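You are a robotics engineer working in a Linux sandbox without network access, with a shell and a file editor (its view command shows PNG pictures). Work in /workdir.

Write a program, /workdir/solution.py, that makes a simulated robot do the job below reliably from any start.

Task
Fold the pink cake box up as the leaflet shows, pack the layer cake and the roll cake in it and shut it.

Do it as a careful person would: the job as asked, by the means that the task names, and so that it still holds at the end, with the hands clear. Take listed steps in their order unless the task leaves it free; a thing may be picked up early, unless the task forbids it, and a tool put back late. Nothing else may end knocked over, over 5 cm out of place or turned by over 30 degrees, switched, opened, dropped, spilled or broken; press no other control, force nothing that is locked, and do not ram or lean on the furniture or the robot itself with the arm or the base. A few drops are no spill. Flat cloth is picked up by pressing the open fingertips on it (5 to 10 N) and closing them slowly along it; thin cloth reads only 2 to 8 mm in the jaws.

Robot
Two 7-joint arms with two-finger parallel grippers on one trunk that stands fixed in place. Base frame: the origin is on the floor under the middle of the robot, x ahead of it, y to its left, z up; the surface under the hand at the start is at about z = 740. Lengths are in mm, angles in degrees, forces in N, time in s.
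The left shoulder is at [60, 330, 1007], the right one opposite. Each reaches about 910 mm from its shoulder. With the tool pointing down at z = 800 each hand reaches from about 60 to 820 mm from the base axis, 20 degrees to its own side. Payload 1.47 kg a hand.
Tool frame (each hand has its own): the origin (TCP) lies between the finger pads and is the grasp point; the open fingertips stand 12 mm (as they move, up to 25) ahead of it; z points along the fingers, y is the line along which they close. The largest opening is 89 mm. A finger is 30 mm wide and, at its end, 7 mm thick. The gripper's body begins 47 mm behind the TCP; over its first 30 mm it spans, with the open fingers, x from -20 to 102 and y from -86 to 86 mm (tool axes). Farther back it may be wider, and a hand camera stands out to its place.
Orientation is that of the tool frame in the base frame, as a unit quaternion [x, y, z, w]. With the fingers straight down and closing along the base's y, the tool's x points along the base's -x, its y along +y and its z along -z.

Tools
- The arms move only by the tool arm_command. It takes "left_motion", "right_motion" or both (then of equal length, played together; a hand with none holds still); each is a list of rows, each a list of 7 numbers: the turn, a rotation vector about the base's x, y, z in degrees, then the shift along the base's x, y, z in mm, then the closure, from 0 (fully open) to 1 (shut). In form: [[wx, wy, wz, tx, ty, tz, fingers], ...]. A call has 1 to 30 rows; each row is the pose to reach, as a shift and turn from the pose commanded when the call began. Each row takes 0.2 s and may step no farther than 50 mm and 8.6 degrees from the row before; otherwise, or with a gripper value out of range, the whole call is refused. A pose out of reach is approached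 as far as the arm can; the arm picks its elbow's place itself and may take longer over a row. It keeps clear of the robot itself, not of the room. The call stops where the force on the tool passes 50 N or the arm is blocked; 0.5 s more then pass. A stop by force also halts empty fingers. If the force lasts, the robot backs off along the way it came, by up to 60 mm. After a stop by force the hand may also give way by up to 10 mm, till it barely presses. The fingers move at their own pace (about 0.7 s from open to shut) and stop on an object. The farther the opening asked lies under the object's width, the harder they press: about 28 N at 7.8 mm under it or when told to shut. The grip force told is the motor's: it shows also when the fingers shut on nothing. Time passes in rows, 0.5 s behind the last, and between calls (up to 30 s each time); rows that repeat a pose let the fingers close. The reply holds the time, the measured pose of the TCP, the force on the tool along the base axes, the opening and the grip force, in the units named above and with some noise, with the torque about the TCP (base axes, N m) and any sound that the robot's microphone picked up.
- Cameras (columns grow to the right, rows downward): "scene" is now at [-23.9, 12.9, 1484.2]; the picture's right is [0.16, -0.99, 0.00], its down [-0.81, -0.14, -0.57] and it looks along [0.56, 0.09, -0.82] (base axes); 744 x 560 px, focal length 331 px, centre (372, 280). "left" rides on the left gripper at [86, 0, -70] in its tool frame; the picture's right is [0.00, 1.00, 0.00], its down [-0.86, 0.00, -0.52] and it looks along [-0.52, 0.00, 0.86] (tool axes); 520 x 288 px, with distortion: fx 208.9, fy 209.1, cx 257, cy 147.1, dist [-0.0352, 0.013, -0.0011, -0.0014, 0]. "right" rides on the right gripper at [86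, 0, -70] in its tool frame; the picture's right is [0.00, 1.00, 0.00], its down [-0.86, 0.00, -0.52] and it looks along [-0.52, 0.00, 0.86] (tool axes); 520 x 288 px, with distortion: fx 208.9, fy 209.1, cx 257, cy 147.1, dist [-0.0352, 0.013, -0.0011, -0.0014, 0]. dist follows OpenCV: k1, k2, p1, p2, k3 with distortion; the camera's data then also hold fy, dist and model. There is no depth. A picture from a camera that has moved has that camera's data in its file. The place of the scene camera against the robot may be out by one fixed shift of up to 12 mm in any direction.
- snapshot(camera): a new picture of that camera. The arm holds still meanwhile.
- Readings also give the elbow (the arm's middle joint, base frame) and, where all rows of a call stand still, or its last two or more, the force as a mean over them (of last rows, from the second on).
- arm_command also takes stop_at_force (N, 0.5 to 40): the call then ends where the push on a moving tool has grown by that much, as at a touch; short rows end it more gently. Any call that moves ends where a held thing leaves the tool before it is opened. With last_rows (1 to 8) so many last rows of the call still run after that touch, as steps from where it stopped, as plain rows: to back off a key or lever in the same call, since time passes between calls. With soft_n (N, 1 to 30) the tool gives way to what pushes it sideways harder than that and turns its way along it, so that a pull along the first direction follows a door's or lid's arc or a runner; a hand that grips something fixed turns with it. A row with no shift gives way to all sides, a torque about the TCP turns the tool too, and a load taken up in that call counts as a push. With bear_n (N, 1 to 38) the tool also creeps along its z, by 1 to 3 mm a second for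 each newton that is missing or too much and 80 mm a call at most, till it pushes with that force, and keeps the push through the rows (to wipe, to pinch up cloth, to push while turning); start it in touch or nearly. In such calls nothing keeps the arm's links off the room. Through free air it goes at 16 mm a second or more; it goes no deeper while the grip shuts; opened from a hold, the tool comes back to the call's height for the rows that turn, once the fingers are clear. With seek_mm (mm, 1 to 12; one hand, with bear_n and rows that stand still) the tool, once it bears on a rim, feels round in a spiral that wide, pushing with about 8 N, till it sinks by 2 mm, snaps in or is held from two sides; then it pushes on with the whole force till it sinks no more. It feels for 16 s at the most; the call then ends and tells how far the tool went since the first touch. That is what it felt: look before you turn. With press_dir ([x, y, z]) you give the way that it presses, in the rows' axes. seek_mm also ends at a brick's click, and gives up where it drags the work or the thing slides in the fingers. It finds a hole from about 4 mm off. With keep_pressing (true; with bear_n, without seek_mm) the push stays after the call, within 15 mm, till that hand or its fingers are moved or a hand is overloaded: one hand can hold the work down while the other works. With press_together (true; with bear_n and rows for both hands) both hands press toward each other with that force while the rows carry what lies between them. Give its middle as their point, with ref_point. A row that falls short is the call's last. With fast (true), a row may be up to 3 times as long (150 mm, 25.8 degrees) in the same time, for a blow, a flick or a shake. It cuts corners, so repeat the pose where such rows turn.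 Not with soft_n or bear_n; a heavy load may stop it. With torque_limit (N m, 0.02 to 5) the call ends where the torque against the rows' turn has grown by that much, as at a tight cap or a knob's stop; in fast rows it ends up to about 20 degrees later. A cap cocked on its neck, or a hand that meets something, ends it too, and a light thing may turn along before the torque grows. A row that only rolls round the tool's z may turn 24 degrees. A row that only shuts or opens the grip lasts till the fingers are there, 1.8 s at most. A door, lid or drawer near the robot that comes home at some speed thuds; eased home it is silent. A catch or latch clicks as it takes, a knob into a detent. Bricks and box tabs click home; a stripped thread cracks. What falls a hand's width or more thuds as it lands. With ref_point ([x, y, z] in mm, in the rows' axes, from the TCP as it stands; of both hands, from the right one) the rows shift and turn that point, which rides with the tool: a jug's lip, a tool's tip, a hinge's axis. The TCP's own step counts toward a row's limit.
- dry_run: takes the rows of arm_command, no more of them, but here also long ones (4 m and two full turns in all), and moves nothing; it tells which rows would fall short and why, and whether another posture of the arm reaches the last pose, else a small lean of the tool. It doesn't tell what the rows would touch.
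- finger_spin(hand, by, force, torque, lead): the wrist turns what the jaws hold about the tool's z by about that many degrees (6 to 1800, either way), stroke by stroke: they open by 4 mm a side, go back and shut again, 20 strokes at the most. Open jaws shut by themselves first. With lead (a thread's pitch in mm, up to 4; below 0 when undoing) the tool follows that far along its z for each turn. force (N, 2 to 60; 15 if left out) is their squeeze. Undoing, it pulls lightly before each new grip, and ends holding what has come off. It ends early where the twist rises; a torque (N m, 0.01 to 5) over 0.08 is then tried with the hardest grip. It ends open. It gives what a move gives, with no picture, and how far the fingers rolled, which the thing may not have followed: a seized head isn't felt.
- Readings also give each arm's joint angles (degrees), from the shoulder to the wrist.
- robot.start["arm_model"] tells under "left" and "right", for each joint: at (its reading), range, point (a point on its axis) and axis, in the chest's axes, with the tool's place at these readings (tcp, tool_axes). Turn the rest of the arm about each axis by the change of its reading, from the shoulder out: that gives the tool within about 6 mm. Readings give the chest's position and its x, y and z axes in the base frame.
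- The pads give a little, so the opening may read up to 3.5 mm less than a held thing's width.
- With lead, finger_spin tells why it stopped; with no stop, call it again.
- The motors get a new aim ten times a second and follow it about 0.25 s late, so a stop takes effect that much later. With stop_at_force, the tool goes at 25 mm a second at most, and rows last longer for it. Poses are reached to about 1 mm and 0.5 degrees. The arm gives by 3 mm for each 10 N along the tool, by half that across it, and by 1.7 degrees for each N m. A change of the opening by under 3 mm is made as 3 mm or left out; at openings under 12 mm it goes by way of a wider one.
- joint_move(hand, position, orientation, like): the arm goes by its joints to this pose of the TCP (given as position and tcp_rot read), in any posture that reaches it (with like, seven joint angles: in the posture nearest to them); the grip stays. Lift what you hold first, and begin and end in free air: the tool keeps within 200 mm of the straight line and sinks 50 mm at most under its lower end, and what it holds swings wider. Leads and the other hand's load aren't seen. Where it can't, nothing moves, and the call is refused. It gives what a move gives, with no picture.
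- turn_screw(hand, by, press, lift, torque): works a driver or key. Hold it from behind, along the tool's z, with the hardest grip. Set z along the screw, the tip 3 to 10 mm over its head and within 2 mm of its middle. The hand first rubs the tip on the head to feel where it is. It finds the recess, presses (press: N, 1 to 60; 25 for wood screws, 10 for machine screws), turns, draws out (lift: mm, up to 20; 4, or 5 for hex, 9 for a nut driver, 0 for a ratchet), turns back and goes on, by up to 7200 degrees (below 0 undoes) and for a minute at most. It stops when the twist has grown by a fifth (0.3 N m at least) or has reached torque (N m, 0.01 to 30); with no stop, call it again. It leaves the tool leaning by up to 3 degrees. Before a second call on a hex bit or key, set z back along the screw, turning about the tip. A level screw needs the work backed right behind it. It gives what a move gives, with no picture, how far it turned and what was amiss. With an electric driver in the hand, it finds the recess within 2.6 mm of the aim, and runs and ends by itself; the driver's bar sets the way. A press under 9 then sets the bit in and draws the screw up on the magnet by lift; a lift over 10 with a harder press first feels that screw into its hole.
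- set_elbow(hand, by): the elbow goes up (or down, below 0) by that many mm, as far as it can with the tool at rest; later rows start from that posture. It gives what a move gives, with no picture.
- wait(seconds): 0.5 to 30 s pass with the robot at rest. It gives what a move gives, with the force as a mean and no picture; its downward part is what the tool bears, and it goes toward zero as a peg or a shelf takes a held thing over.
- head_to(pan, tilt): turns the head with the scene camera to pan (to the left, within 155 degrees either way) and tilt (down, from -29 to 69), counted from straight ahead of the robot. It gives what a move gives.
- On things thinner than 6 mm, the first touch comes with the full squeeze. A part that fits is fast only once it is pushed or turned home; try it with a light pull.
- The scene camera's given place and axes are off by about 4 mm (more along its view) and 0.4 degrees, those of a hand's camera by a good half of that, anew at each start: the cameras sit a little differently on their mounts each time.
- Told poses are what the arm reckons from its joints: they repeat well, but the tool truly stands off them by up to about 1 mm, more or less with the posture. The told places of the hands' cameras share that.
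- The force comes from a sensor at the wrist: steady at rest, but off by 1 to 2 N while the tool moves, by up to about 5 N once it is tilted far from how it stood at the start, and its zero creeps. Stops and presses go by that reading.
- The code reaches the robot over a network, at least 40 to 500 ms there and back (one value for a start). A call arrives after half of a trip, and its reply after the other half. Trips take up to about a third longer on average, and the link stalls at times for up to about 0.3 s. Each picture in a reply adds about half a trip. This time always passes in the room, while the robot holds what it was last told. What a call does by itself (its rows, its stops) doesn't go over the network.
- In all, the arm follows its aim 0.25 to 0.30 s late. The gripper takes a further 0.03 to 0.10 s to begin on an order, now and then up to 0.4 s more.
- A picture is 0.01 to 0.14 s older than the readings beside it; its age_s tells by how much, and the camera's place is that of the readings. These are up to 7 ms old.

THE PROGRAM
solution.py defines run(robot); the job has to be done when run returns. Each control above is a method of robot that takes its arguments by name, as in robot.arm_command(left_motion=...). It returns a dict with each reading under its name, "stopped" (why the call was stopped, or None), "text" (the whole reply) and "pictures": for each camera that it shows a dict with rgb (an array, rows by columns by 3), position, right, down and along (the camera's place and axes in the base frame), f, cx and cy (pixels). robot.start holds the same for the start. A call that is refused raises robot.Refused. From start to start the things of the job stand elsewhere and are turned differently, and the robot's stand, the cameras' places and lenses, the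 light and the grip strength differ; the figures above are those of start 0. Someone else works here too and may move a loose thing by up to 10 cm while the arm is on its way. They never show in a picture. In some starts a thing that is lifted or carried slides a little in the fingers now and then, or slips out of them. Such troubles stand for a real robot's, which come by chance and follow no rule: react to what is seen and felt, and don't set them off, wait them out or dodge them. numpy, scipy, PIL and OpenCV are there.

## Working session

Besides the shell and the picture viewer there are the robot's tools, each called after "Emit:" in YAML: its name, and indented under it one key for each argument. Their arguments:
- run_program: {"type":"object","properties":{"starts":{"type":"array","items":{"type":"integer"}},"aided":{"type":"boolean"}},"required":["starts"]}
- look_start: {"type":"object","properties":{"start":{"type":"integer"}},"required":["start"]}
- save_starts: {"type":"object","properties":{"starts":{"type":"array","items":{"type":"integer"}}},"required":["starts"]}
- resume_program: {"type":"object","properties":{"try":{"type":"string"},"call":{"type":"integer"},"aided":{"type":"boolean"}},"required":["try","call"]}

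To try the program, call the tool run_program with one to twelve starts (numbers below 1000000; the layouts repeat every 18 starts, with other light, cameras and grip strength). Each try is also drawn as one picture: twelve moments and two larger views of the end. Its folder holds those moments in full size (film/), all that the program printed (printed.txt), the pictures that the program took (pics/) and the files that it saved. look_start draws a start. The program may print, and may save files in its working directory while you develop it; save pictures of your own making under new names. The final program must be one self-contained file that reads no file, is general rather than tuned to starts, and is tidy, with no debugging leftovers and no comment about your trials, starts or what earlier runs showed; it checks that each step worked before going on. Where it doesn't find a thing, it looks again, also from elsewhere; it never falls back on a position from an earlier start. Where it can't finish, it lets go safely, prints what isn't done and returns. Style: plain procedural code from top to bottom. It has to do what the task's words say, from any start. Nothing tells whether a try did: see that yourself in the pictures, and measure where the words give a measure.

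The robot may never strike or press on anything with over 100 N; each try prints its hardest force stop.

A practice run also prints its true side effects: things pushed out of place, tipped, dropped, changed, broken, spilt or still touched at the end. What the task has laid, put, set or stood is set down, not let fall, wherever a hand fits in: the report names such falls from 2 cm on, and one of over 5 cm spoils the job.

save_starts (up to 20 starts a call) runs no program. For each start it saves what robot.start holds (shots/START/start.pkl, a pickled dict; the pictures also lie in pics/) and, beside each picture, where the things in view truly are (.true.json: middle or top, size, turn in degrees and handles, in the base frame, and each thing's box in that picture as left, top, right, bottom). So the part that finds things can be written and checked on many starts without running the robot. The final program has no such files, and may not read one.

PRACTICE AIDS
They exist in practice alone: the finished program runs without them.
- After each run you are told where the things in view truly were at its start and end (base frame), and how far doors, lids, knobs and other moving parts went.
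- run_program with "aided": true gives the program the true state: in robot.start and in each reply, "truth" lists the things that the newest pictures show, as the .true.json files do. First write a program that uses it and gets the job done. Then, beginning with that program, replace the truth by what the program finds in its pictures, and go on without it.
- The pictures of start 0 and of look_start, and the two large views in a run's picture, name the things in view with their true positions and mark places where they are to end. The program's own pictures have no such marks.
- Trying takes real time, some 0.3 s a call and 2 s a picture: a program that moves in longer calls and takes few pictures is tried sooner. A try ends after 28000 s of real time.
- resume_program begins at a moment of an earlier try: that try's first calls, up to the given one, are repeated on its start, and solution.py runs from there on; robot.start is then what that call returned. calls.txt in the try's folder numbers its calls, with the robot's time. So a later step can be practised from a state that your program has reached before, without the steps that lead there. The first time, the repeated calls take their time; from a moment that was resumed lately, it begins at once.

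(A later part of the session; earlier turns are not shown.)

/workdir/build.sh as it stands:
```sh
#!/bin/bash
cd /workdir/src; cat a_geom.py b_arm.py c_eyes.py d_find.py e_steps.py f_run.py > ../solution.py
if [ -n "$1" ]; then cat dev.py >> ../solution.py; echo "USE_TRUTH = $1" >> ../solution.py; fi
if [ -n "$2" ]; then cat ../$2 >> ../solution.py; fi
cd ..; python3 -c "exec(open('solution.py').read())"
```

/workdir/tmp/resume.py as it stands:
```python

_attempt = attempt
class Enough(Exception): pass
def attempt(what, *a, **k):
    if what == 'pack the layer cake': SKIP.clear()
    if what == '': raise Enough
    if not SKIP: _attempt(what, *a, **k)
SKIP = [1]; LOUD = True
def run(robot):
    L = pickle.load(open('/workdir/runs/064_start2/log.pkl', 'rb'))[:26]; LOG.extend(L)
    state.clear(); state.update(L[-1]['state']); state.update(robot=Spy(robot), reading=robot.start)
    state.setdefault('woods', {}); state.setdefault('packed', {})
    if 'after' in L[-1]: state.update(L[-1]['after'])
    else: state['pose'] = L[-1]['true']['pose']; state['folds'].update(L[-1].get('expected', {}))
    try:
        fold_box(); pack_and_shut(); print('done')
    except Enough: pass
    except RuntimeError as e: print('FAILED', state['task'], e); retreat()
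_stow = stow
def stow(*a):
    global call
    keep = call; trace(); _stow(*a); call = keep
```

View /workdir/runs/075_start2/film.png

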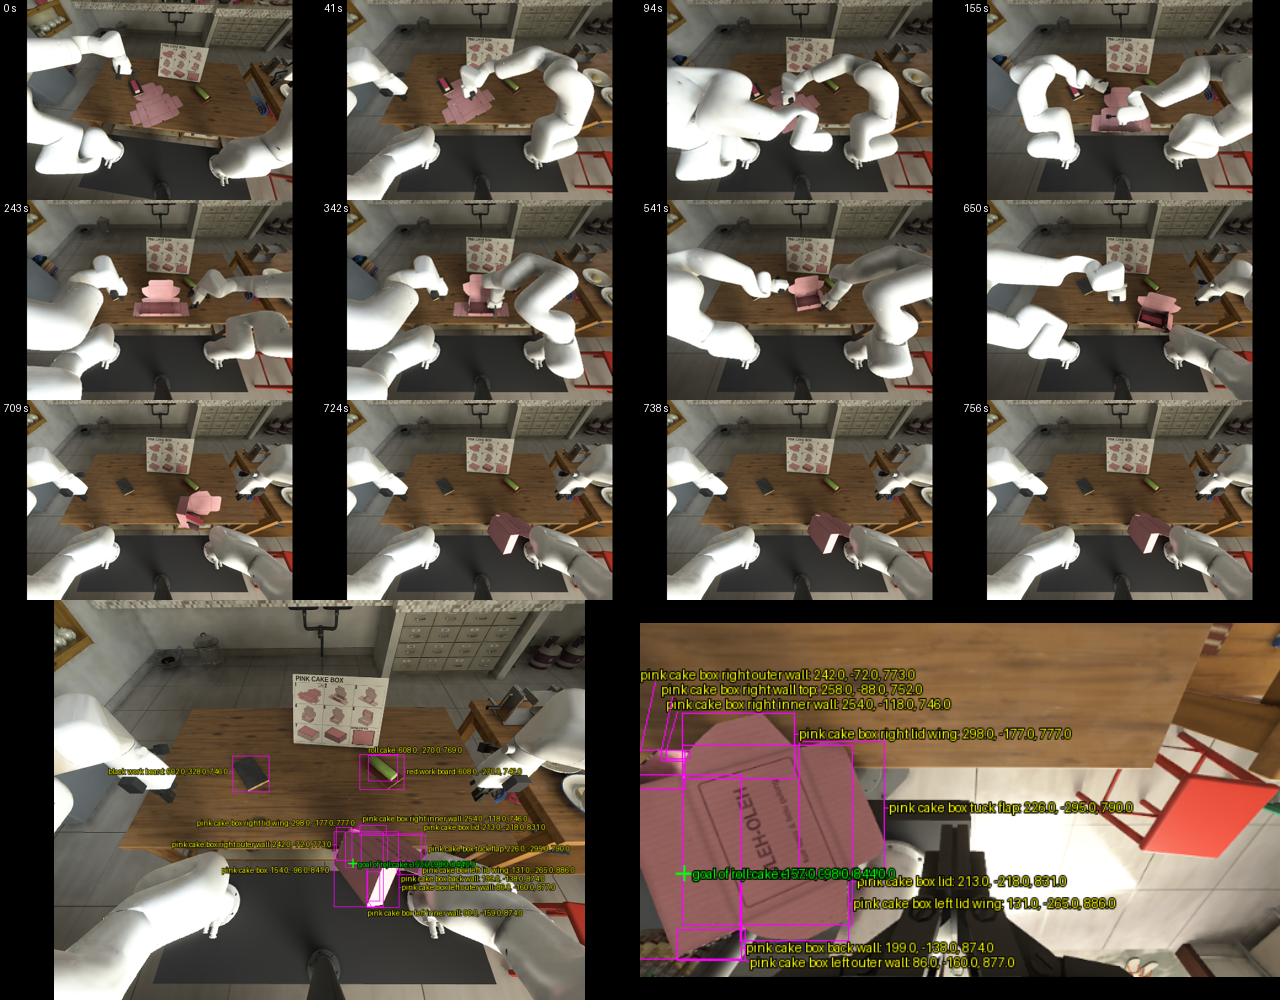

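```bash
cd /workdir && head -60 runs/075_start2/printed.txt | cut -c1-230; cat rs.py; cat src/f_run.py; cat src/dev.py
```

```text
      scene layer [602. 328. 752.  34.] err [-6.  -3.   0.   1.2]
      left layer [602. 328. 752.  34.] err [2.  1.8 5.6 0.5]
      left layer [602. 328. 752.  34.] err [2.8 2.  4.7 0.3]
      grip 3.0 at 36.5/35.3 tips 21.2 (shut 23)
628.3 arm | l [-60. 215.  51.] w36.5 e[-0.2 -0.5 -0.2] r0.4 q[-26, -14, 48, 155, 18, 35, -81] Fl[0, 0, -2] Fr[0, -1, 0] 
      left layer [373. 219. 782. -88.] err [ 0.1 -2.4  0.4 -1.4]
635.6 arm | l [-22.  -1.  76.] w36.5 e[ 0.2 -0.8  0.3] r0.1 q[-68, -42, 128, 97, 37, 60, -61] Fl[0, 0, -2] Fr[1, -1, 0] 
639.0 arm | l [-10.  -0.  12.] w36.5 e[-0.   0.4  0.1] r0.1 q[-73, -48, 134, 96, 41, 54, -64] Fl[0, 0, -2] Fr[1, -1, 0] 
640.6 arm | l [-10.  -0.  13.] w44.5 e[-0.1  0.   0.3] r0.0 q[-73, -48, 134, 96, 41, 54, -64] Fl[0, 0, 0] Fr[1, 0, 0] 
642.0 arm | l [-11.  -1.  46.] w44.5 e[-0.5  0.2 -0.3] r0.3 q[-72, -45, 131, 96, 39, 57, -62] Fl[0, 0, -1] Fr[0, -1, 0] 
645.1 arm | l [-66. 149. 130.] w0.0 e[-0.  -0.7 -0. ] r0.2 q[-32, 3, 95, 130, -4, 50, -42] Fl[0, 0, 0] Fr[1, 0, 0] 
 648 pack the layer cak [ 275. -224.  -20.] err [ 22.7 -22.9 -23.9] 
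      scene layer [ 268. -218.  742. -108.] err [4.7 0.1 0.  1.1]
      scene layer [ 268. -218.  742. -108.] err [ 0.1  4.5 10.   0.7]
      left layer [ 268. -218.  742. -108.] err [-0.5 -2.5 11.1  0.4]
      left layer [ 268. -218.  742. -108.] err [-0.6 -2.5  6.2 -0.1]
   [stop] pack the layer cake stopped in row 5 (left hand): the held thing left the tool; the commanded pose is now the measured one
      grip 2.4 at 35.5/35.3 tips 9.5 (shut 23)
677.4 arm | l [-60. 215.  51.] w35.5 e[-0.1  0.6 -1. ] r0.3 q[3, 29, 48, 117, -29, 47, -65] Fl[0, 0, -2] Fr[0, -1, 0] 
      left layer [ 405.  -49.  780. -134.] err [-1.6  1.2  1.5  1.1]
684.0 arm | l [-23.  -1.  75.] w35.5 e[-0.2  0.5 -0.5] r0.3 q[5, 34, 53, 109, -33, 54, -88] Fl[0, 0, -3] Fr[0, 0, 1] 
686.5 arm | l [-11.  -1.  45.] w35.5 e[ 0.2  1.2 33.1] r0.3 q[9, 38, 49, 107, -36, 52, -87] Fl[0, 0, -2] Fr[0, -1, 1] 
690.5 arm | l [-67. 214.  96.] w35.5 e[-1.   0.9  0.2] r0.1 q[-3, 43, 46, 87, -33, 64, -112] Fl[0, 0, -2] Fr[1, -1, 0] 
   [stop] pack the layer cake stopped in row 24 (left hand): the force on the tool passed its limit at 50 N (the readings are from after the
696.1 arm | l [  60. -165.   19.] w35.5 e[-2.  -2.2  9.6] r0.5 q[39, 43, 37, 96, -32, 52, -19] Fl[1, 2, 4] Fr[1, 0, 1] 
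Trouble while trying to pack the layer cake: stopped in row 24 (left hand): the force on the tool passed its limit at 50 N (the readings are from after the stop); the com
697.1 arm Fl[1, 2, 4] | r [ 281. -190.  235.] w0.0 e[0. 0. 0.] r0.0 q[-20, -41, -2, 146, -2, 75, -22] Fr[0, 0, 0] 
699.5 arm | l [  60. -165.   21.] w47.1 e[-0.3 -0.1  0.4] r0.3 q[39, 43, 37, 96, -32, 52, -18] Fl[-1, 0, 1] Fr[1, 0, 1] 
701.1 arm | l [  60. -166.   80.] w47.7 e[-0.3  0.4 -0.7] r0.5 q[37, 38, 40, 95, -28, 58, -21] Fl[0, 0, 0] Fr[0, -1, 0] 
702.7 arm | l [  60. -166.  216.] w47.7 e[-0.4  0.2 -0.8] r0.2 q[37, 30, 44, 83, -21, 76, -26] Fl[0, 0, -1] Fr[1, 0, 0] 
704.2 arm | l [  60. -166.  214.] w0.0 e[ 0.  -0.1 -1. ] r0.3 q[37, 30, 44, 83, -21, 76, -26] Fl[0, 0, 0] Fr[0, -1, 0] 
705.3 joi | l [  60. -166.  214.] w0.0  q[37, 30, 44, 83, -21, 76, -26] Fl[0, 0, 0] | r [ 281. -191.  235.] w0.0  q[-20, -41, -2, 146, -2, 75, -22] Fr[1, 0, 0] 
707.8 joi | l [-555.   83.  235.] w0.0  q[-21, -41, -2, 146, -1, 75, -22] Fl[0, 0, 0] | r [ 280. -190.  235.] w0.0  q[-20, -41, -2, 146, -2, 75, -22] Fr[0, -1, 0] 
 707 pack the layer cak [ 296. -135.  -19.] err [ 36.1 -66.9 -72.1] 
      scene layer [ 265. -227.  740. -109.] err [13.1 -4.9  2.  -8.3]
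      scene layer [ 265. -227.  740. -109.] err [ 9.6 -0.8 12.  -7.4]
712.6 arm Fl[0, 0, 0] | r [ 26. -57. 135.] w69.9 e[0.1 0.6 0.1] r0.4 q[14, -46, 11, 166, 10, 60, -46] Fr[1, -1, 1] 
      right layer [ 283. -448.    0.   95.] err None
Trouble while trying to pack the layer cake: the hand camera does not show the layer cake
714.0 arm | l [-641.  -34.  235.] w0.0 e[0. 0. 0.] r0.0 q[-21, -41, -2, 146, -1, 75, -22] Fl[0, 0, 0] Fr[1, -1, 0] 
716.4 arm Fl[0, 0, -1] | r [ 27. -57. 139.] w82.1 e[ 0.  -0.1  0.1] r0.0 q[14, -46, 11, 166, 10, 60, -46] Fr[1, -1, 0] 
717.9 arm Fl[0, 0, 0] | r [ 27. -56. 199.] w82.1 e[ 0.2 -0.2  0.3] r0.3 q[14, -50, 10, 158, 8, 72, -46] Fr[0, -1, 0] 
718.9 arm Fl[0, 0, 0] | r [ 27. -56. 225.] w82.1 e[-0.1 -0.4 -0.4] r0.3 q[14, -51, 9, 154, 7, 76, -46] Fr[0, 0, 0] 
720.5 arm Fl[0, 0, 0] | r [ 27. -56. 215.] w0.0 e[ 0.3 -0.1  0.3] r0.0 q[14, -50, 9, 154, 7, 76, -46] Fr[0, 0, 0] 
721.5 joi | l [-641.  -34.  235.] w0.0  q[-21, -41, -2, 146, -1, 75, -22] Fl[0, 0, 0] | r [ 27. -56. 215.] w0.0  q[14, -50, 9, 154, 7, 76, -46] Fr[0, -1, 0] 
723.2 joi | l [-641.  -34.  235.] w0.0  q[-21, -41, -2, 146, -1, 75, -22] Fl[0, 0, 0] | r [239. -17. 236.] w0.0  q[-21, -41, -2, 146, -2, 75, -22] Fr[0, -1, 0] 
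 723 pack the layer cak [150. -94. 117.] err [  11.6  -59.1 -151.5] 
      scene layer [ 283. -448.    0.   95.] err None
      scene layer [ 283. -448.    0.   95.] err None
727.5 arm | l [ -9. 665. 318.] w0.0 e[ 0.3  0.  -0.1] r0.2 q[-14, -21, 3, 128, 8, 48, -14] Fl[1, -2, -1] Fr[0, -1, 0] 
      left layer [ 283. -448.    0.   95.] err None
730.5 arm Fl[1, -2, -1] | r [443.   6. 317.] w0.0 e[ 0.1  1.1 -0.4] r0.4 q[-14, -21, 3, 128, 8, 48, -15] Fr[0, -1, 0] 
      right layer [ 283. -448.    0.   95.] err None
Trouble while trying to pack the layer cake: the layer cake is not to be seen
732.2 arm | l [-10. 665. 318.] w0.0 e[-0.1  0.  -0.1] r0.0 q[-14, -21, 3, 128, 8, 48, -14] Fl[1, -1, -1] Fr[0, -1, 0] 
733.1 arm Fl[1, -1, -1] | r [443.   6. 317.] w0.0 e[0. 0. 0.] r0.0 q[-14, -21, 3, 128, 8, 48, -15] Fr[0, -1, 0] 
734.7 joi | l [-213.  573.  236.] w0.0  q[-21, -42, -2, 147, -1, 75, -22] Fl[0, 0, 0] | r [443.   6. 317.] w0.0  q[-14, -21, 3, 128, 8, 48, -15] Fr[0, -1, 0] 
737.0 joi | l [-213.  573.  236.] w0.0  q[-21, -41, -2, 146, -1, 75, -22] Fl[0, 0, -1] | r [ 285. -151.  236.] w0.0  q[-21, -41, -2, 146, -1, 75, -22] Fr[0, 0, 0] 
 737 pack the layer cak [153. -95. 118.] err [   8.6  -55.1 -151.1] 
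      scene layer [ 283. -448.    0.   95.] err None
"""rs.py RUN 'first task' ['task to stop at'] [extra.py]: builds solution.py to resume a run at a task"""
import sys, pickle, os
run, first = sys.argv[1:3]; last = sys.argv[3] if len(sys.argv) > 3 else ''
L = pickle.load(open(f'runs/{run}/log.pkl', 'rb'))
k = next((i for i, l in enumerate(L) if l['task'] == first), len(L)) - 1
t = L[k]['time']
calls = [l.split() for l in open(f'runs/{run}/calls.txt') if l[0].isdigit() or l.strip()[:1].isdigit()]
n = next(int(c[0]) for c in calls if c[3] == 'snapshot' and float(c[1]) >= t - 0.05)
open('tmp/resume.py', 'w').write(f'''
_attempt = attempt
class Enough(Exception): pass
def attempt(what, *a, **k):
    if what == {first!r}: SKIP.clear()
    if what == {last!r}: raise Enough
    if not SKIP: _attempt(what, *a, **k)
SKIP = [1]; LOUD = True
def run(robot):
    L = pickle.load(open('/workdir/runs/{run}/log.pkl', 'rb'))[:{k + 1}]; LOG.extend(L)
    state.clear(); state.update(L[-1]['state']); state.update(robot=Spy(robot), reading=robot.start)
    state.setdefault('woods', {{}}); state.setdefault('packed', {{}})
    if 'after' in L[-1]: state.update(L[-1]['after'])
    else: state['pose'] = L[-1]['true']['pose']; state['folds'].update(L[-1].get('expected', {{}}))
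    try:
        fold_box(); pack_and_shut(); print('done')
    except Enough: pass
    except RuntimeError as e: print('FAILED', state['task'], e); retreat()
''' + (open(sys.argv[4]).read() if len(sys.argv) > 4 else ''))
os.system('./build.sh False tmp/resume.py'); print('call', n, 't', t, 'after', L[k]['task'])


# ---------------------------------------------------------------- the job

def attempt(what, step, arguments, done, expected=(), tries=3):
    """Does a step, looks at the box and does the step again until done() holds."""
    state['task'] = what
    for _ in range(tries):
        try:
            step(*arguments)
            park(*HAND)
        except (RuntimeError, state['robot'].Refused) as trouble:
            print('Trouble while trying to %s: %s' % (what, trouble))
            retreat()
        look(expected)
        if done():
            return
    raise RuntimeError('it did not work in %d tries' % tries)


def folded(name, least, most=180):
    return least <= state['folds'].get(name, 0) <= most


def near(pose, mm, degrees):
    return bool(np.all(np.abs(state['pose'] - pose) <= (*np.broadcast_to(mm, 2), degrees)))


def juts_out():
    return 17 < overhang(lifting_place()) < max(32, state['edge'] - 215)


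def ears_folded(s):
    """Seen from the robot an ear lies before other card, so the hand's camera checks from the side."""
    names = HAND[s] + ' front ear', HAND[s] + ' back ear'
    state['folds'][names[0]] = 0
    state['folds'][names[0]] = box_in(photograph(HAND[s]), {names[0]: 92}, 16, 0)[1][names[0]]
    return all(folded(name, 70, 125) for name in names)


def lay_out():
    """Finds everything, frees the blank and drags it until its front wall overhangs the table."""
    call('head_to', pan=0, tilt=57)
    stand_aside()
    look(span=280, swing_by=90)
    attempt('measure the blank', survey, (), lambda: 'edge' in state)
    state['boards'] = {name: find_cake(name) for name in CAKE_HEIGHT}
    for name in CAKE_HEIGHT:
        def clear():
            return gap(placed(BLANK, state['pose']), state['boards'][name], BOARD_SIZE) > -4
        if not clear():
            attempt('push the board off the blank', uncover, (name,), clear)
    if not juts_out():
        attempt('drag the blank to the edge', drag, (), juts_out, tries=10)


def fold_box():
    attempt('raise the front wall', raise_front, (), lambda: folded('front', 60, 110), {'front': 83})
    pose = roomy_pose([state['edge'] + 2], 0, 90, hands=area(232, 365, 0, 262))
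    attempt('lift the lid', lift_lid, (pose,), lambda: folded('back', 22), {'back': 34, 'lid': 0})
    pose = roomy_pose(np.maximum(state['edge'] + 72, np.arange(360, 421, 10)), 0, 12, area(-65, 65, -216, 216),
                      np.vstack([area(-124, 120, -312, 312), area(-92, 72, -396, 396), area(232, 300, 50, 200)]))
    attempt('move the box off the edge', move_box, (pose,), lambda: near(pose, 20, 5), {'back': 34})
    attempt('raise the back wall', raise_back, (), lambda: folded('back', 72, 100), {'back': 81, 'lid': 0})
    for s, side in HAND.items():
        ears = {side + ' front ear': 92, side + ' back ear': 90}
        attempt('fold the %s ears' % side, fold_ears, (s,), lambda: ears_folded(s),
                {**ears, 'back': 75, 'front': 68})
    attempt('straighten the front wall', move_box, (pose,), lambda: near(pose, 20, 5), {'front': 87, 'back': 75})
    for s, side in HAND.items():
        wall = {side + ' outer': 90, side + ' top': 90, side + ' inner': 90, side + ' front ear': 90, side + ' back ear': 90}
        attempt('fold the %s wall' % side, fold_side, (s,),
                lambda: s in state['walled'] and folded(side + ' outer', 80), {**wall, 'back': 89})
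    pose = roomy_pose([max(state['edge'] + 115, 450)], 0, 60, area(-65, 80, -140, 140), area(-130, 120, -200, 200))
    attempt('move the box back', move_box, (pose,), lambda: near(pose, 20, 5), {'back': 89})
    attempt('fold the tuck flap', fold_tuck, (), lambda: folded('tuck', 30), {'tuck': 49, 'back': 87, 'lid': 0})
    for s, side in HAND.items():
        attempt('fold the %s wing' % side, fold_wing, (s,), lambda: folded(side + ' wing', 80),
                {side + ' wing': 90, 'back': 84, 'lid': -2})


def packed(name, least_u, most_u):
    """Whether the cake lies across the box, with its middle within these bounds."""
    x, y, yaw = state['pose']
    seen = cake_in(photograph('scene'), name, vec(x, y, TABLE + 2, yaw + 90), (64, 40))
    if seen is None:
        return False
    state['packed'][name] = seen
    u, v = in_box_frame(seen)
    return least_u < u < most_u and abs(v) < 26 and abs((seen[3] - yaw) % 180 - 90) < 20


def pack_and_shut():
    for s, name, direction, distance in state['pushes'][::-1]:
        if distance > 25:
            attempt('push the board back', push_board, (s, name, -direction, distance), lambda: True)
    attempt('pack the layer cake', pack, ('layer cake', -10), lambda: packed('layer cake', -45, 52), tries=5)
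    attempt('push the layer cake back', push_cake_back, ('layer cake',), lambda: packed('layer cake', 34, 52))
    attempt('pack the roll cake', pack, ('roll cake', -19), lambda: packed('roll cake', -45, 5), tries=5)
    attempt('shut the lid', shut_lid, (), lambda: folded('lid', 84) and folded('tuck', 78),
            {'lid': 90, 'tuck': 90, 'back': 90})


def run(robot):
    state.clear()
    state.update(robot=robot, reading=robot.start, task='find the things', pose=vec(480, 0, 0), folds={},
                 correction=np.zeros(4), pushes=[], walled=set(), woods={}, packed={})
    for s in HAND:
        state[s] = (*measured(s), 89)
    try:
        lay_out()
        fold_box()
        pack_and_shut()
        print('The box is folded, packed and shut.')
    except (RuntimeError, robot.Refused) as trouble:
        print('Not done: could not %s (%s); the steps after it are left undone.' % (state['task'], trouble))
        retreat()


# ---- practice overlay
import json, pickle, builtins, time
np.set_printoptions(precision=1, suppress=True, linewidth=200)
LOG = []
def print(*a, **k):
    text = ' '.join(map(str, a))
    open('dev.txt', 'a').write(text + '\n')
    if LOUD or text.startswith(('Trouble', 'Not', 'The', 'FAIL', 'done')): builtins.print(text[:170])
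LOUD = False
NAMES = {'front wall': 'front', 'back wall': 'back', 'lid': 'lid', 'tuck flap': 'tuck'}
for _s in ('left', 'right'):
    NAMES.update({_s + ' ' + a: _s + ' ' + b for a, b in (('front ear', 'front ear'), ('back ear', 'back ear'), ('lid wing', 'wing'), ('outer wall', 'outer'), ('wall top', 'top'), ('inner wall', 'inner'))})
TRUE = {'folds': {}}
def short(k): return ''.join(w[0] for w in k.split()).upper() if ' ' in k else k
_call = call
def call(control, **a):
    r = _call(control, **a)
    if r.get('stopped') and 'as much as' not in r['stopped']: print('   [stop]', state['task'], r['stopped'][:110])
    if 'short' in r['text']: print('   [short]', state['task'], control, [re.findall(r'[^\n]*short[^\n]*', r['text'])[0][:230]], [np.round(r[h + '_position']).tolist() for h in HAND.values() if h + '_motion' in a])
    return r
class Spy:
    def __init__(self, robot): self.robot = robot
    def __getattr__(self, k): return getattr(self.robot, k)
    def snapshot(self, **a):
        r = self.robot.snapshot(**a)
        t = r.get('truth') or []
        t = t.get('things', t) if isinstance(t, dict) else t
        T = {x['name'].replace('pink cake box ', ''): x for x in t}
        TRUE['folds'] = {NAMES[k]: v['now'] for k, v in T.items() if k in NAMES}
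        if 'pink cake box' in T:
            b = T['pink cake box']; TRUE['pose'] = vec(*b['centre'][:2], (b['yaw'] + 270) % 360 - 180); TRUE['tilt'] = b['tilt']
        for k in CAKE_HEIGHT:
            if k in T: TRUE[k] = vec(*T[k]['centre'][:2], T[k]['foot_top_z'][0], T[k]['yaw'])
        LOG.append(pickle.loads(pickle.dumps(dict(task=state['task'], camera=a['camera'], true=TRUE, time=state['reading']['time_s'], state={k: v for k, v in state.items() if k not in ('robot', 'reading')}))))
        pickle.dump(LOG, open('log.pkl', 'wb'))
        return r
_run = run
def run(robot): _run(Spy(robot))
_look = look
def look(expected=(), **k):
    _look(expected, **k)
    LOG[-1]['expected'] = dict(expected); LOG[-1]['after'] = dict(pose=state['pose'].copy(), folds=dict(state['folds'])); pickle.dump(LOG, open('log.pkl', 'wb'))
    if 'pose' in TRUE:
        print('%4d' % state['reading']['time_s'], state['task'][:18], TRUE['pose'], 'err', state['pose'] - TRUE['pose'], ' '.join('%s=%.0f/%.0f' % (short(n), TRUE['folds'].get(n, np.nan), state['folds'][n]) for n in dict(expected)))
        if USE_TRUTH and 'edge' in state: state['pose'] = TRUE['pose'].copy(); state['folds'].update({**dict(expected), **TRUE['folds']})
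    else: print('%4d' % state['reading']['time_s'], state['task'][:18], state['pose'], ' '.join('%s=%.0f' % (short(n), state['folds'][n]) for n in dict(expected)))
_survey = survey
def survey():
    _survey(); print('     survey', state['pose'] - TRUE.get('pose', 0), 'edge %.1f' % state['edge'], 'corr', state['correction'])
_cake_in = cake_in
def cake_in(view, name, *a):
    p = _cake_in(view, name, *a)
    if name in TRUE:
        e = None if p is None else p - TRUE[name]
        if e is not None: e[3] = (e[3] + 90) % 180 - 90
        print('     ', LOG[-1]['camera'], name[:5], TRUE[name], 'err', e)
    return p
_ears = ears_folded
def ears_folded(s):
    ok = _ears(s); print('      front ear by hand %.0f' % state['folds'][HAND[s] + ' front ear']); return ok

_grasp = grasp
def grasp(s, name, place):
    f = reading(s, 'gripper_force'); _grasp(s, name, place); print('      grip %.1f at %.1f/%.1f tips %.1f (shut %.0f)' % (reading(s, 'gripper_force'), reading(s, 'gripper_width'), state[s][2], tips_height(s), f))

def resume(robot, run_name, time_s, openings=(0, 0)):
    L = pickle.load(open('/workdir/runs/%s/log.pkl' % run_name, 'rb'))
    l = [l for l in L if l['time'] <= time_s + 0.5][-1]
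    state.clear(); state.update(l['state']); state.update(robot=Spy(robot), reading=robot.start)
    for s, o in zip(HAND, openings): state[s] = (*measured(s), o)
def trace(pictures=()):
    global call
    inner = call
    def call(control, **a):
        r = inner(control, **a); out = '%5.1f %s' % (r['time_s'], control[:3])
        for s, h in HAND.items():
            p, R = measured(s); B = turn(state['pose'][2]); w = r[h + '_gripper_width']
            tip = (p + R[:, 2] * tip_ahead(w) - (*state['pose'][:2], TABLE)) @ B
            if h + '_motion' in a or control != 'arm_command':
                e = ''
                if h + '_motion' in a:
                    m = a[h + '_motion'][-1]; e = 'e%s r%.1f' % ((p - state[s][0] - m[3:6]).round(1), np.degrees(np.linalg.norm(rotation_between(Rotation.from_rotvec(np.radians(m[:3])).as_matrix() @ state[s][1], R))))
                out += ' | %s %s w%.1f %s q%s' % (h[0], tip.round(), w, e, np.round(r[h + '_joint angles']).astype(int).tolist())
            out += ' F%s%s' % (h[0], np.round(r[h + '_force']).astype(int).tolist())
        t = r.get('truth') or []; t = t.get('things', t) if isinstance(t, dict) else t
        print(out, ' '.join('%s=%.0f' % (short(NAMES[x['name'][14:]]), x['now']) for x in t if x['name'][14:] in NAMES and NAMES[x['name'][14:]] in pictures))
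        return r
def angles(names=None):
    t = state['reading'].get('truth') or []; t = t.get('things', t) if isinstance(t, dict) else t
    d = {NAMES[x['name'][14:]]: x['now'] for x in t if x['name'][14:] in NAMES}
    b = [x for x in t if x['name'] == 'pink cake box']
    return ' '.join('%s=%.0f' % (short(k), d[k]) for k in sorted(d) if names is None or k in names) + (' box%s t%s' % (b[0]['centre'], b[0]['tilt']) if b else '')
def step(s, pose, names=None, **k):
    path(s, [pose], **k); p, R = measured(s)
    print(np.round(pose[0][1:]), 'o%.0f/%.1f' % (pose[2] if len(pose) > 2 else 0, reading(s, 'gripper_width')), 'e', (p - state[s][0])[1:], 'F', np.round(reading(s, 'force')), angles(names))

def say(w, s=1, names=None):
    print('      ', w, 'w %.1f' % reading(s, 'gripper_width'), np.round(reading(s, 'force')), angles(names or [HAND[s] + k for k in (' top', ' inner', ' back ear', ' front ear', ' outer')] + ['front']))
```

```bash
cd /workdir && ls runs/075_start2 runs/064_start2; diff <(head -210 runs/064_start2/calls.txt | cut -c1-60) <(head -210 runs/075_start2/calls.txt| cut -c1-60) | head -30; sed -n 195,212p runs/064_start2/calls.txt | cut -c1-150; cat runs/064_start2/printed.txt | cut -c1-200 | head -70
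```

```text
runs/064_start2:
calls.txt
film
film.png
log.pkl
pics
printed.txt
solution.py

runs/075_start2:
calls.txt
dev.txt
film
film.png
log.pkl
pics
printed.txt
solution.py
48,210c48,210
< 48 130.0 s arm_command
< 49 130.2 s snapshot
< 50 135.5 s arm_command
< 51 137.3 s arm_command
< 52 139.7 s arm_command
< 53 144.2 s joint_move
< 54 146.1 s arm_command
< 55 148.9 s arm_command
< 56 150.5 s arm_command
< 57 152.1 s arm_command
< 58 154.4 s arm_command
< 59 156.2 s arm_command
< 60 163.2 s arm_command
< 61 164.1 s arm_command
< 62 165.7 s arm_command
< 63 169.3 s arm_command
< 64 169.5 s snapshot
< 65 174.3 s arm_command
< 66 176.1 s arm_command
< 67 178.1 s arm_command
< 68 179.7 s arm_command
< 69 180.9 s arm_command
< 70 184.0 s arm_command
< 71 184.3 s snapshot
< 72 188.4 s arm_command
< 73 189.7 s arm_command
< 74 191.1 s arm_command
< 75 192.1 s arm_command
< 76 196.7 s arm_command
195 572.4 s wait
196 574.3 s arm_command
197 575.9 s arm_command
198 577.1 s arm_command
199 580.3 s arm_command
200 580.5 s snapshot
201 584.4 s arm_command
202 591.2 s arm_command
203 593.2 s arm_command
204 595.5 s arm_command
205 595.7 s snapshot
206 598.2 s joint_move
207 601.5 s joint_move
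208 601.8 s snapshot
209 605.2 s arm_command
210 605.4 s snapshot
211 607.3 s arm_command
212 607.5 s snapshot
   9 find the things [411.  98.  30.] err [  2.4 -10.6   0.3] 
     survey [ 0.8 -0.5  0.8] edge 253.0 corr [-1.   6.8  0.   0.4]
  30 measure the blank [411.  98.  30.] err [ 0.8 -0.5  0.8] 
      scene layer [604. 328. 753.  33.] err [-5.5 -2.  -1.   1.1]
      scene roll  [ 608. -270.  752. -143.] err [4.  2.  0.  0.5]
      scene layer [548. 409. 752.  34.] err [-7.5 -3.5  0.   0.1]
  67 push the board off [411.  98.  30.] err [ 0.7 -0.5  1.2] 
  82 drag the blank to  [346.  56.  31.] err [1.5 0.3 0.8] 
 130 raise the front wa [348.  58.  31.] err [ 0.7 -0.8  0.6] front=87/83
 169 lift the lid [252.   2.   0.] err [ 0.8 -0.5  0.5] back=nan/36 lid=nan/0
 184 move the box off t [370.   1.   0.] err [0.2 1.2 0.8] back=nan/32
 237 raise the back wal [370.   1.   0.] err [-0.6  1.4  0.9] back=nan/81 lid=nan/1
 274 fold the left ears [370.   2.   0.] err [1.7 0.2 0.9] LFE=94/92 LBE=90/92 back=nan/64 front=nan/62
      front ear by hand 92
 313 fold the right ear [371.   2.   0.] err [0.7 0.1 1.3] RFE=92/92 RBE=nan/94 back=nan/61 front=74/64
      front ear by hand 92
 329 straighten the fro [370.   1.   0.] err [0.8 1.1 0.5] front=nan/87 back=nan/63
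       rolled w 30.4 [ 1. -1.  0.] front=87 LBE=90 LFE=90 LI=48 LO=90 LT=102 box[366.0, 0.0, 741.0] t0
       eased w 10.4 [ 1. -0. -0.] front=87 LBE=90 LFE=90 LI=96 LO=90 LT=83 box[369.0, 1.0, 741.0] t0
       pressed w 0.0 [-3.  3. 16.] LBE=90 LFE=91 LI=90 LO=90 LT=90 box[369.0, 1.0, 741.0] t0
 403 fold the left wall [369.   1.   0.] err [1.  0.5 1.2] LO=90/87 LT=90/90 LI=90/90 LFE=90/90 LBE=90/90 back=nan/91
       rolled w 30.4 [1. 0. 1.] front=87 RBE=90 RFE=90 RI=44 RO=90 RT=103 box[370.0, 1.0, 741.0] t0
       eased w 10.4 [ 0. -1.  0.] front=87 RBE=90 RFE=90 RI=96 RO=90 RT=84 box[370.0, 1.0, 741.0] t0
       pressed w 0.0 [-2. -3. 15.] front=88 RBE=90 RFE=90 RI=90 RO=90 RT=89 box[370.0, 1.0, 741.0] t0
 468 fold the right wal [370.   1.   1.] err [-2.4  0.5  1.2] RO=90/88 RT=89/90 RI=90/90 RFE=90/90 RBE=90/90 back=nan/90
 484 move the box back [450.   0.   0.] err [-3.2  1.9  0.6] back=nan/89
 515 fold the tuck flap [446.   1.   0.] err [-1.6  1.2  1.1] tuck=nan/49 back=nan/87 lid=nan/3
 547 fold the left wing [444.   2.   1.] err [-1.2  1.   0.2] LW=nan/94 back=nan/84 lid=nan/5
 580 fold the right win [442.   2.   1.] err [-0.8  1.8  0.8] RW=nan/101 back=nan/83 lid=nan/6
 595 push the board bac [442.   2.   1.] err [-1.1  1.8  0.9] 
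      scene layer [602. 329. 752.  34.] err [-5.5 -3.   0.   1.2]
      left layer [602. 329. 752.  34.] err [ 2.8  1.2  5.1 -0.1]
      left layer [602. 329. 752.  34.] err [3.  1.2 4.7 0.1]
      left layer [603. 328. 817.  34.] err [ 1.8  0.7 -0.8  2.2]
      left layer [422.   6. 817. -88.] err [ 0.2 -1.3 -1.2 -0.2]
 637 pack the layer cak [442.   2.   1.] err [-0.4  1.6  0.7] 
      scene layer [472.   5. 742. -87.] err [1.8 1.2 0.  0.8]
      scene roll  [ 608. -270.  752. -143.] err [4.  2.  0.  0.5]
      right roll  [ 608. -270.  752. -143.] err [ 0.2  2.5 -2.3 -0.2]
      right roll  [ 608. -270.  752. -143.] err [-0.4  2.2 -1.  -0.2]
      right roll  [ 607. -267.  816. -143.] err [-1.2  3.   0.5 -2.5]
      right roll  [409.   2. 816. -89.] err None
Trouble while trying to pack the roll cake: the roll cake is not in the fingers
Not done: could not pack the roll cake (the box is not to be seen); the steps after it are left undone.
```

```bash
cd /workdir && cat src/a_geom.py src/b_arm.py
```

```text
"""Folds a roll-end cake box from its flat blank, packs two cakes in it and shuts it.

Places on the box are given in its own frame: u toward the lid, v to the left, h up from
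the table, with the origin under the middle of its base. A side s is +1 (left) or -1 (right).
"""
import re

import cv2
import numpy as np
from scipy.spatial.transform import Rotation

TABLE = 740.0
HAND = {1: 'left', -1: 'right'}
state = {}


def vec(*numbers):
    return np.array(numbers, float)


def unit(v):
    return np.asarray(v, float) / np.linalg.norm(v)


def rot(axis, degrees):
    return cv2.Rodrigues(unit(axis) * np.radians(degrees))[0]


def turn(degrees):
    return rot((0, 0, 1), degrees)


def cos_sin(degrees):
    return np.cos(np.radians(degrees)), np.sin(np.radians(degrees))


# ---------------------------------------------------------------- the blank

def both_sides(half):
    return np.vstack([half, half[::-1] * (1, -1)])


def blank_panels():
    """Name: (parent, point on the crease, crease direction, outline in the flat blank)."""
    panels = {
        'base': (None, None, None, both_sides(vec((-63.6, 95.8), (63.6, 95.8)))),
        'front': ('base', (-63.6, 0), (0, 1),
                  both_sides(vec((-63.6, 93.4), (-121.5, 93.4), (-121.5, 10), (-114, 7), (-111.5, 0)))),
        'back': ('base', (63.6, 0), (0, -1), both_sides(vec((63.6, 93.4), (121.5, 93.4)))),
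        'lid': ('back', (121.5, 0), (0, -1), both_sides(vec((121.5, 87.5), (245.7, 87.5)))),
        'tuck': ('lid', (245.7, 0), (0, -1), both_sides(vec((245.7, 84), (280, 84), (293, 77), (299, 62)))),
    }
    ear = vec((65, 93.4), (66, 150), (70, 153.5), (104, 153.5), (118, 128), (120.5, 93.4))
    wing = vec((123, 87.5), (129, 105), (143, 119), (160, 130), (176, 137.5), (224, 137.5), (242, 87.5))
    for s, side in HAND.items():
        for name, parent, v, outline in (
                ('front ear', 'front', 93.4, ear * (-1, 1)),
                ('back ear', 'back', 93.4, ear),
                ('wing', 'lid', 87.5, wing),
                ('outer', 'base', 95.8, vec((-64.5, 95.8), (-64.5, 153.8), (64.5, 153.8), (64.5, 95.8))),
                ('top', side + ' outer', 153.8, vec((-61, 153.8), (-61, 158.6), (61, 158.6), (61, 153.8))),
                ('inner', side + ' top', 158.6, vec((-61, 158.6), (-58.5, 215.5), (58.5, 215.5), (61, 158.6)))):
            panels[side + ' ' + name] = (parent, (0, s * v), (s, 0), outline * (1, s))
    return panels


PANELS = blank_panels()


def panel_frames(folds):
    """Turn and shift of each panel in the box frame, for these fold angles."""
    frames = {'base': (np.eye(3), vec(0, 0, 1))}
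    for name, (parent, point, axis, _) in PANELS.items():
        if parent and folds.get(name):
            R0, t0 = frames[parent]
            R, p = rot((*axis, 0), folds[name]), vec(*point, 0)
            frames[name] = (R0 @ R, t0 + R0 @ (p - R @ p))
        elif parent:
            frames[name] = frames[parent]
    return frames


def on_panel(name, folds, u, v):
    """Where a point of the flat blank lies once folded, and the axes of its panel."""
    R, t = panel_frames(folds)[name]
    return R @ vec(u, v, 0) + t, R


def box_faces(pose, folds):
    """The panels' outlines in the base frame, for a box at pose (x, y, yaw)."""
    B, centre = turn(pose[2]), vec(pose[0], pose[1], TABLE)
    return [PANELS[name][3] @ (B @ R)[:, :2].T + (B @ t + centre) for name, (R, t) in panel_frames(folds).items()]


# ---------------------------------------------------------------- the arms

JOINT_POINTS = vec((0, 0, 0), (0, 0, 0), (0, 0, 293), (52.5, 0, 293), (-25, 0, 635.5), (-25, 0, 635.5), (-101, 0, 732.5))
JOINT_RANGE = vec((-172, -113, -172, 0, -172, -92, -172), (172, 115, 172, 178, 172, 175, 172))


def call(control, **arguments):
    state['reading'] = getattr(state['robot'], control)(**arguments)
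    return state['reading']


def reading(s, name):
    return state['reading'][HAND[s] + '_' + name]


def measured(s):
    return vec(*reading(s, 'position')), Rotation.from_quat(reading(s, 'tcp_rot')).as_matrix()


def resync(s):
    state[s] = (*measured(s), state[s][2])


def tip_ahead(opening):
    """How far the fingertips stand ahead of the TCP."""
    return np.sqrt(55 ** 2 - (opening / 2 - 9) ** 2) - 29.84


def tips_height(s):
    return measured(s)[0][2] - tip_ahead(reading(s, 'gripper_width')) - TABLE


def holds_cake(s):
    return reading(s, 'gripper_force') > 0.7 and reading(s, 'gripper_width') > 25


def down(yaw=0, pitch=0, roll=0):
    """Tool pointing down with its x toward yaw, then pitched and rolled about its own axes."""
    return turn(yaw) @ np.diag((1., -1, -1)) @ rot((0, 1, 0), pitch) @ rot((1, 0, 0), roll)


def lean(yaw, toward_u=0, toward_v=0):
    """Tool pointing down with its x toward yaw, its body leaning by these angles."""
    slope = np.tan(np.radians((toward_u, toward_v)))
    tilt = np.degrees(np.arctan(np.hypot(*slope)))
    return rot((-slope[1], slope[0], 0), tilt) @ down(yaw) if tilt else down(yaw)


def waypoint(tip, R, opening=0, pose=None):
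    """TCP pose that brings the middle of the fingertips to a place in the box frame."""
    x, y, yaw = state['pose'] if pose is None else pose
    R = turn(yaw) @ R
    return vec(x, y, TABLE) + turn(yaw) @ vec(*tip) - R[:, 2] * tip_ahead(opening), R, opening


def rotation_between(first, second):
    return Rotation.from_matrix(second @ first.T).as_rotvec()


def rows_through(paths, mm, deg):
    """Cuts the hands' paths into rows of at most mm and deg, in step with each other."""
    rows, last = [], {s: state[s] for s in paths}
    for goals in zip(*paths.values()):
        goals = dict(zip(paths, goals))
        turns = {s: rotation_between(last[s][1], goals[s][1]) for s in paths}
        count = int(np.ceil(max(max(np.linalg.norm(goals[s][0] - last[s][0]) / mm,
                                    np.degrees(np.linalg.norm(turns[s])) / deg, 0.5) for s in paths) - 1e-6))
        for t in np.arange(1, count + 1) / count:
            rows.append({s: (last[s][0] + t * (goals[s][0] - last[s][0]),
                             Rotation.from_rotvec(t * turns[s]).as_matrix() @ last[s][1], goals[s][2]) for s in paths})
        last = goals
    return rows


def play(paths, mm=40, deg=8, hold=0, loaded=False, **options):
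    """Moves the hands along {side: TCP waypoints}. True if a touch ended the move."""
    rows = rows_through(paths, mm, deg)
    rows += rows[-1:] * hold
    while rows:
        part, rows = rows[:30], rows[30:]
        motions = {HAND[s] + '_motion': [
            [*np.degrees(rotation_between(state[s][1], row[s][1])).tolist(),
             *(row[s][0] - state[s][0]).tolist(), float(1 - row[s][2] / 89)] for row in part] for s in paths}
        stopped = call('arm_command', **motions, **options)['stopped']
        state.update(part[-1])
        if not stopped and all(np.linalg.norm(measured(s)[0] - state[s][0]) < 12 for s in paths):
            continue
        for s in paths:
            resync(s)
        if stopped and 'as much as was asked' in stopped:
            return True
        if 'left the tool' not in (stopped or '') or (loaded and not any(map(holds_cake, paths))):
            raise RuntimeError(stopped or 'a hand fell short of its pose')
        # Fingers that slide off a flap, or a soft grip that wavers, also count as a thing leaving the tool: carry on.
        rest = part[int(re.search(r'row (\d+)', stopped).group(1)) - 1:] + rows
        rows = rows_through({s: [row[s] for row in rest] for s in paths}, mm, deg)
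    return False


def path(s, poses, **options):
    """Moves one hand along (fingertips, tool axes[, opening]) poses in the box frame."""
    return play({s: [waypoint(*pose) for pose in poses]}, **options)


def shift(s, offset, opening=None, **options):
    position, R = measured(s)
    return play({s: [(position + offset, R, state[s][2] if opening is None else opening)]}, **options)


def forward(s, angles):
    """The TCP's pose and the joints' points and axes for these joint angles."""
    R, t, points, axes = np.eye(3), vec(60, 330 * s, 1007), [], []
    for i, point in enumerate(JOINT_POINTS):
        axis = vec(0, 1, 0) if i % 2 else vec(0, 0, -s)
        points.append(R @ point + t)
        axes.append(R @ axis)
        step = rot(axis, angles[i])
        t, R = R @ (point - step @ point) + t, R @ step
    return R @ vec(-101, 0, 882.3) + t, R @ np.diag((-1., -1, 1)), np.array(points), np.array(axes)


def posture(s, position, R):
    """Elbow-up joint angles for a pose, as far from the twisting joints' limits as can be."""
    found = []
    for wrist in (0, 110, -110):
        angles = vec(-s * np.degrees(np.arctan2(position[1] - 330 * s, position[0] - 60)), 10, 0, 110, 0, 60, wrist)
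        for n in range(80):
            tcp, axes_now, points, axes = forward(s, angles)
            error = np.r_[(position - tcp) / 300, rotation_between(axes_now, R)]
            J = np.vstack([np.cross(axes, tcp - points).T / 300, axes.T])
            inverse = J.T @ np.linalg.inv(J @ J.T + 1e-3 * np.eye(6))
            relax = -np.radians(angles) * vec(0, 0, 0.2, 0, 0.06, 0, 0.02) * (n < 70)
            step = inverse @ (error - J @ relax) + relax
            angles = np.clip(angles + np.degrees(step / max(1, np.abs(step).max() / 0.4)), *JOINT_RANGE)
        found.append((3e4 * np.linalg.norm(error) + np.abs(angles) @ vec(0, 0, 1, 0, 0.5, 0, 0.3), angles.tolist()))
    return min(found)[1]


def swing(s, goal):
    """Goes through free air by the joints, which also brings the arm into a good posture."""
    position, R, _ = goal
    call('joint_move', hand=HAND[s], position=position.tolist(),
         orientation=Rotation.from_matrix(R).as_quat().tolist(), like=posture(s, position, R))
    resync(s)


def park_pose(s):
    x, y, _ = state['pose']
    return waypoint((max(x - 20, 310), y + s * 250, 170), down(), 0, (0, 0, 0))


def park(*sides):
    play({s: [park_pose(s)] for s in sides})


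def aside_pose(s):
    return vec(310, s * 440, 1000), down(), 0


def stand_aside():
    """Takes both hands out of the scene camera's view of the table."""
    for s in HAND:
        if np.linalg.norm(measured(s)[0] - aside_pose(s)[0]) > 10:
            swing(s, aside_pose(s))


def press(s, u, v, R, opening, depth):
    """Feels for the card from above and then bears on it by sinking that much deeper."""
    path(s, [((u, v, 14), R, opening)])
    if not path(s, [((u, v, -6), R, opening)], stop_at_force=3):
        raise RuntimeError('nothing was felt under the fingertips')
    shift(s, vec(0, 0, -depth), mm=5)


def retreat():
    """Lets go of whatever the hands hold and takes them out of the way."""
    def back_off(s):
        resync(s)
        if state[s][0][2] < TABLE + 200:
            shift(s, vec(0, 0, 0), max(45, min(state[s][2] + 12, 89)), hold=4)
            shift(s, -60 * measured(s)[1][:, 2], mm=20)
            shift(s, vec(0, 0, max(0, TABLE + 240 - measured(s)[0][2])))
        shift(s, vec(0, 0, 0), 0)

    for move in (back_off, lambda s: swing(s, aside_pose(s))):
        for s in sorted(HAND, key=lambda s: -s * measured(s)[0][1]):
            try:
                move(s)
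            except (RuntimeError, state['robot'].Refused) as trouble:
                print('The', HAND[s], 'hand could not move away freely:', trouble)
```

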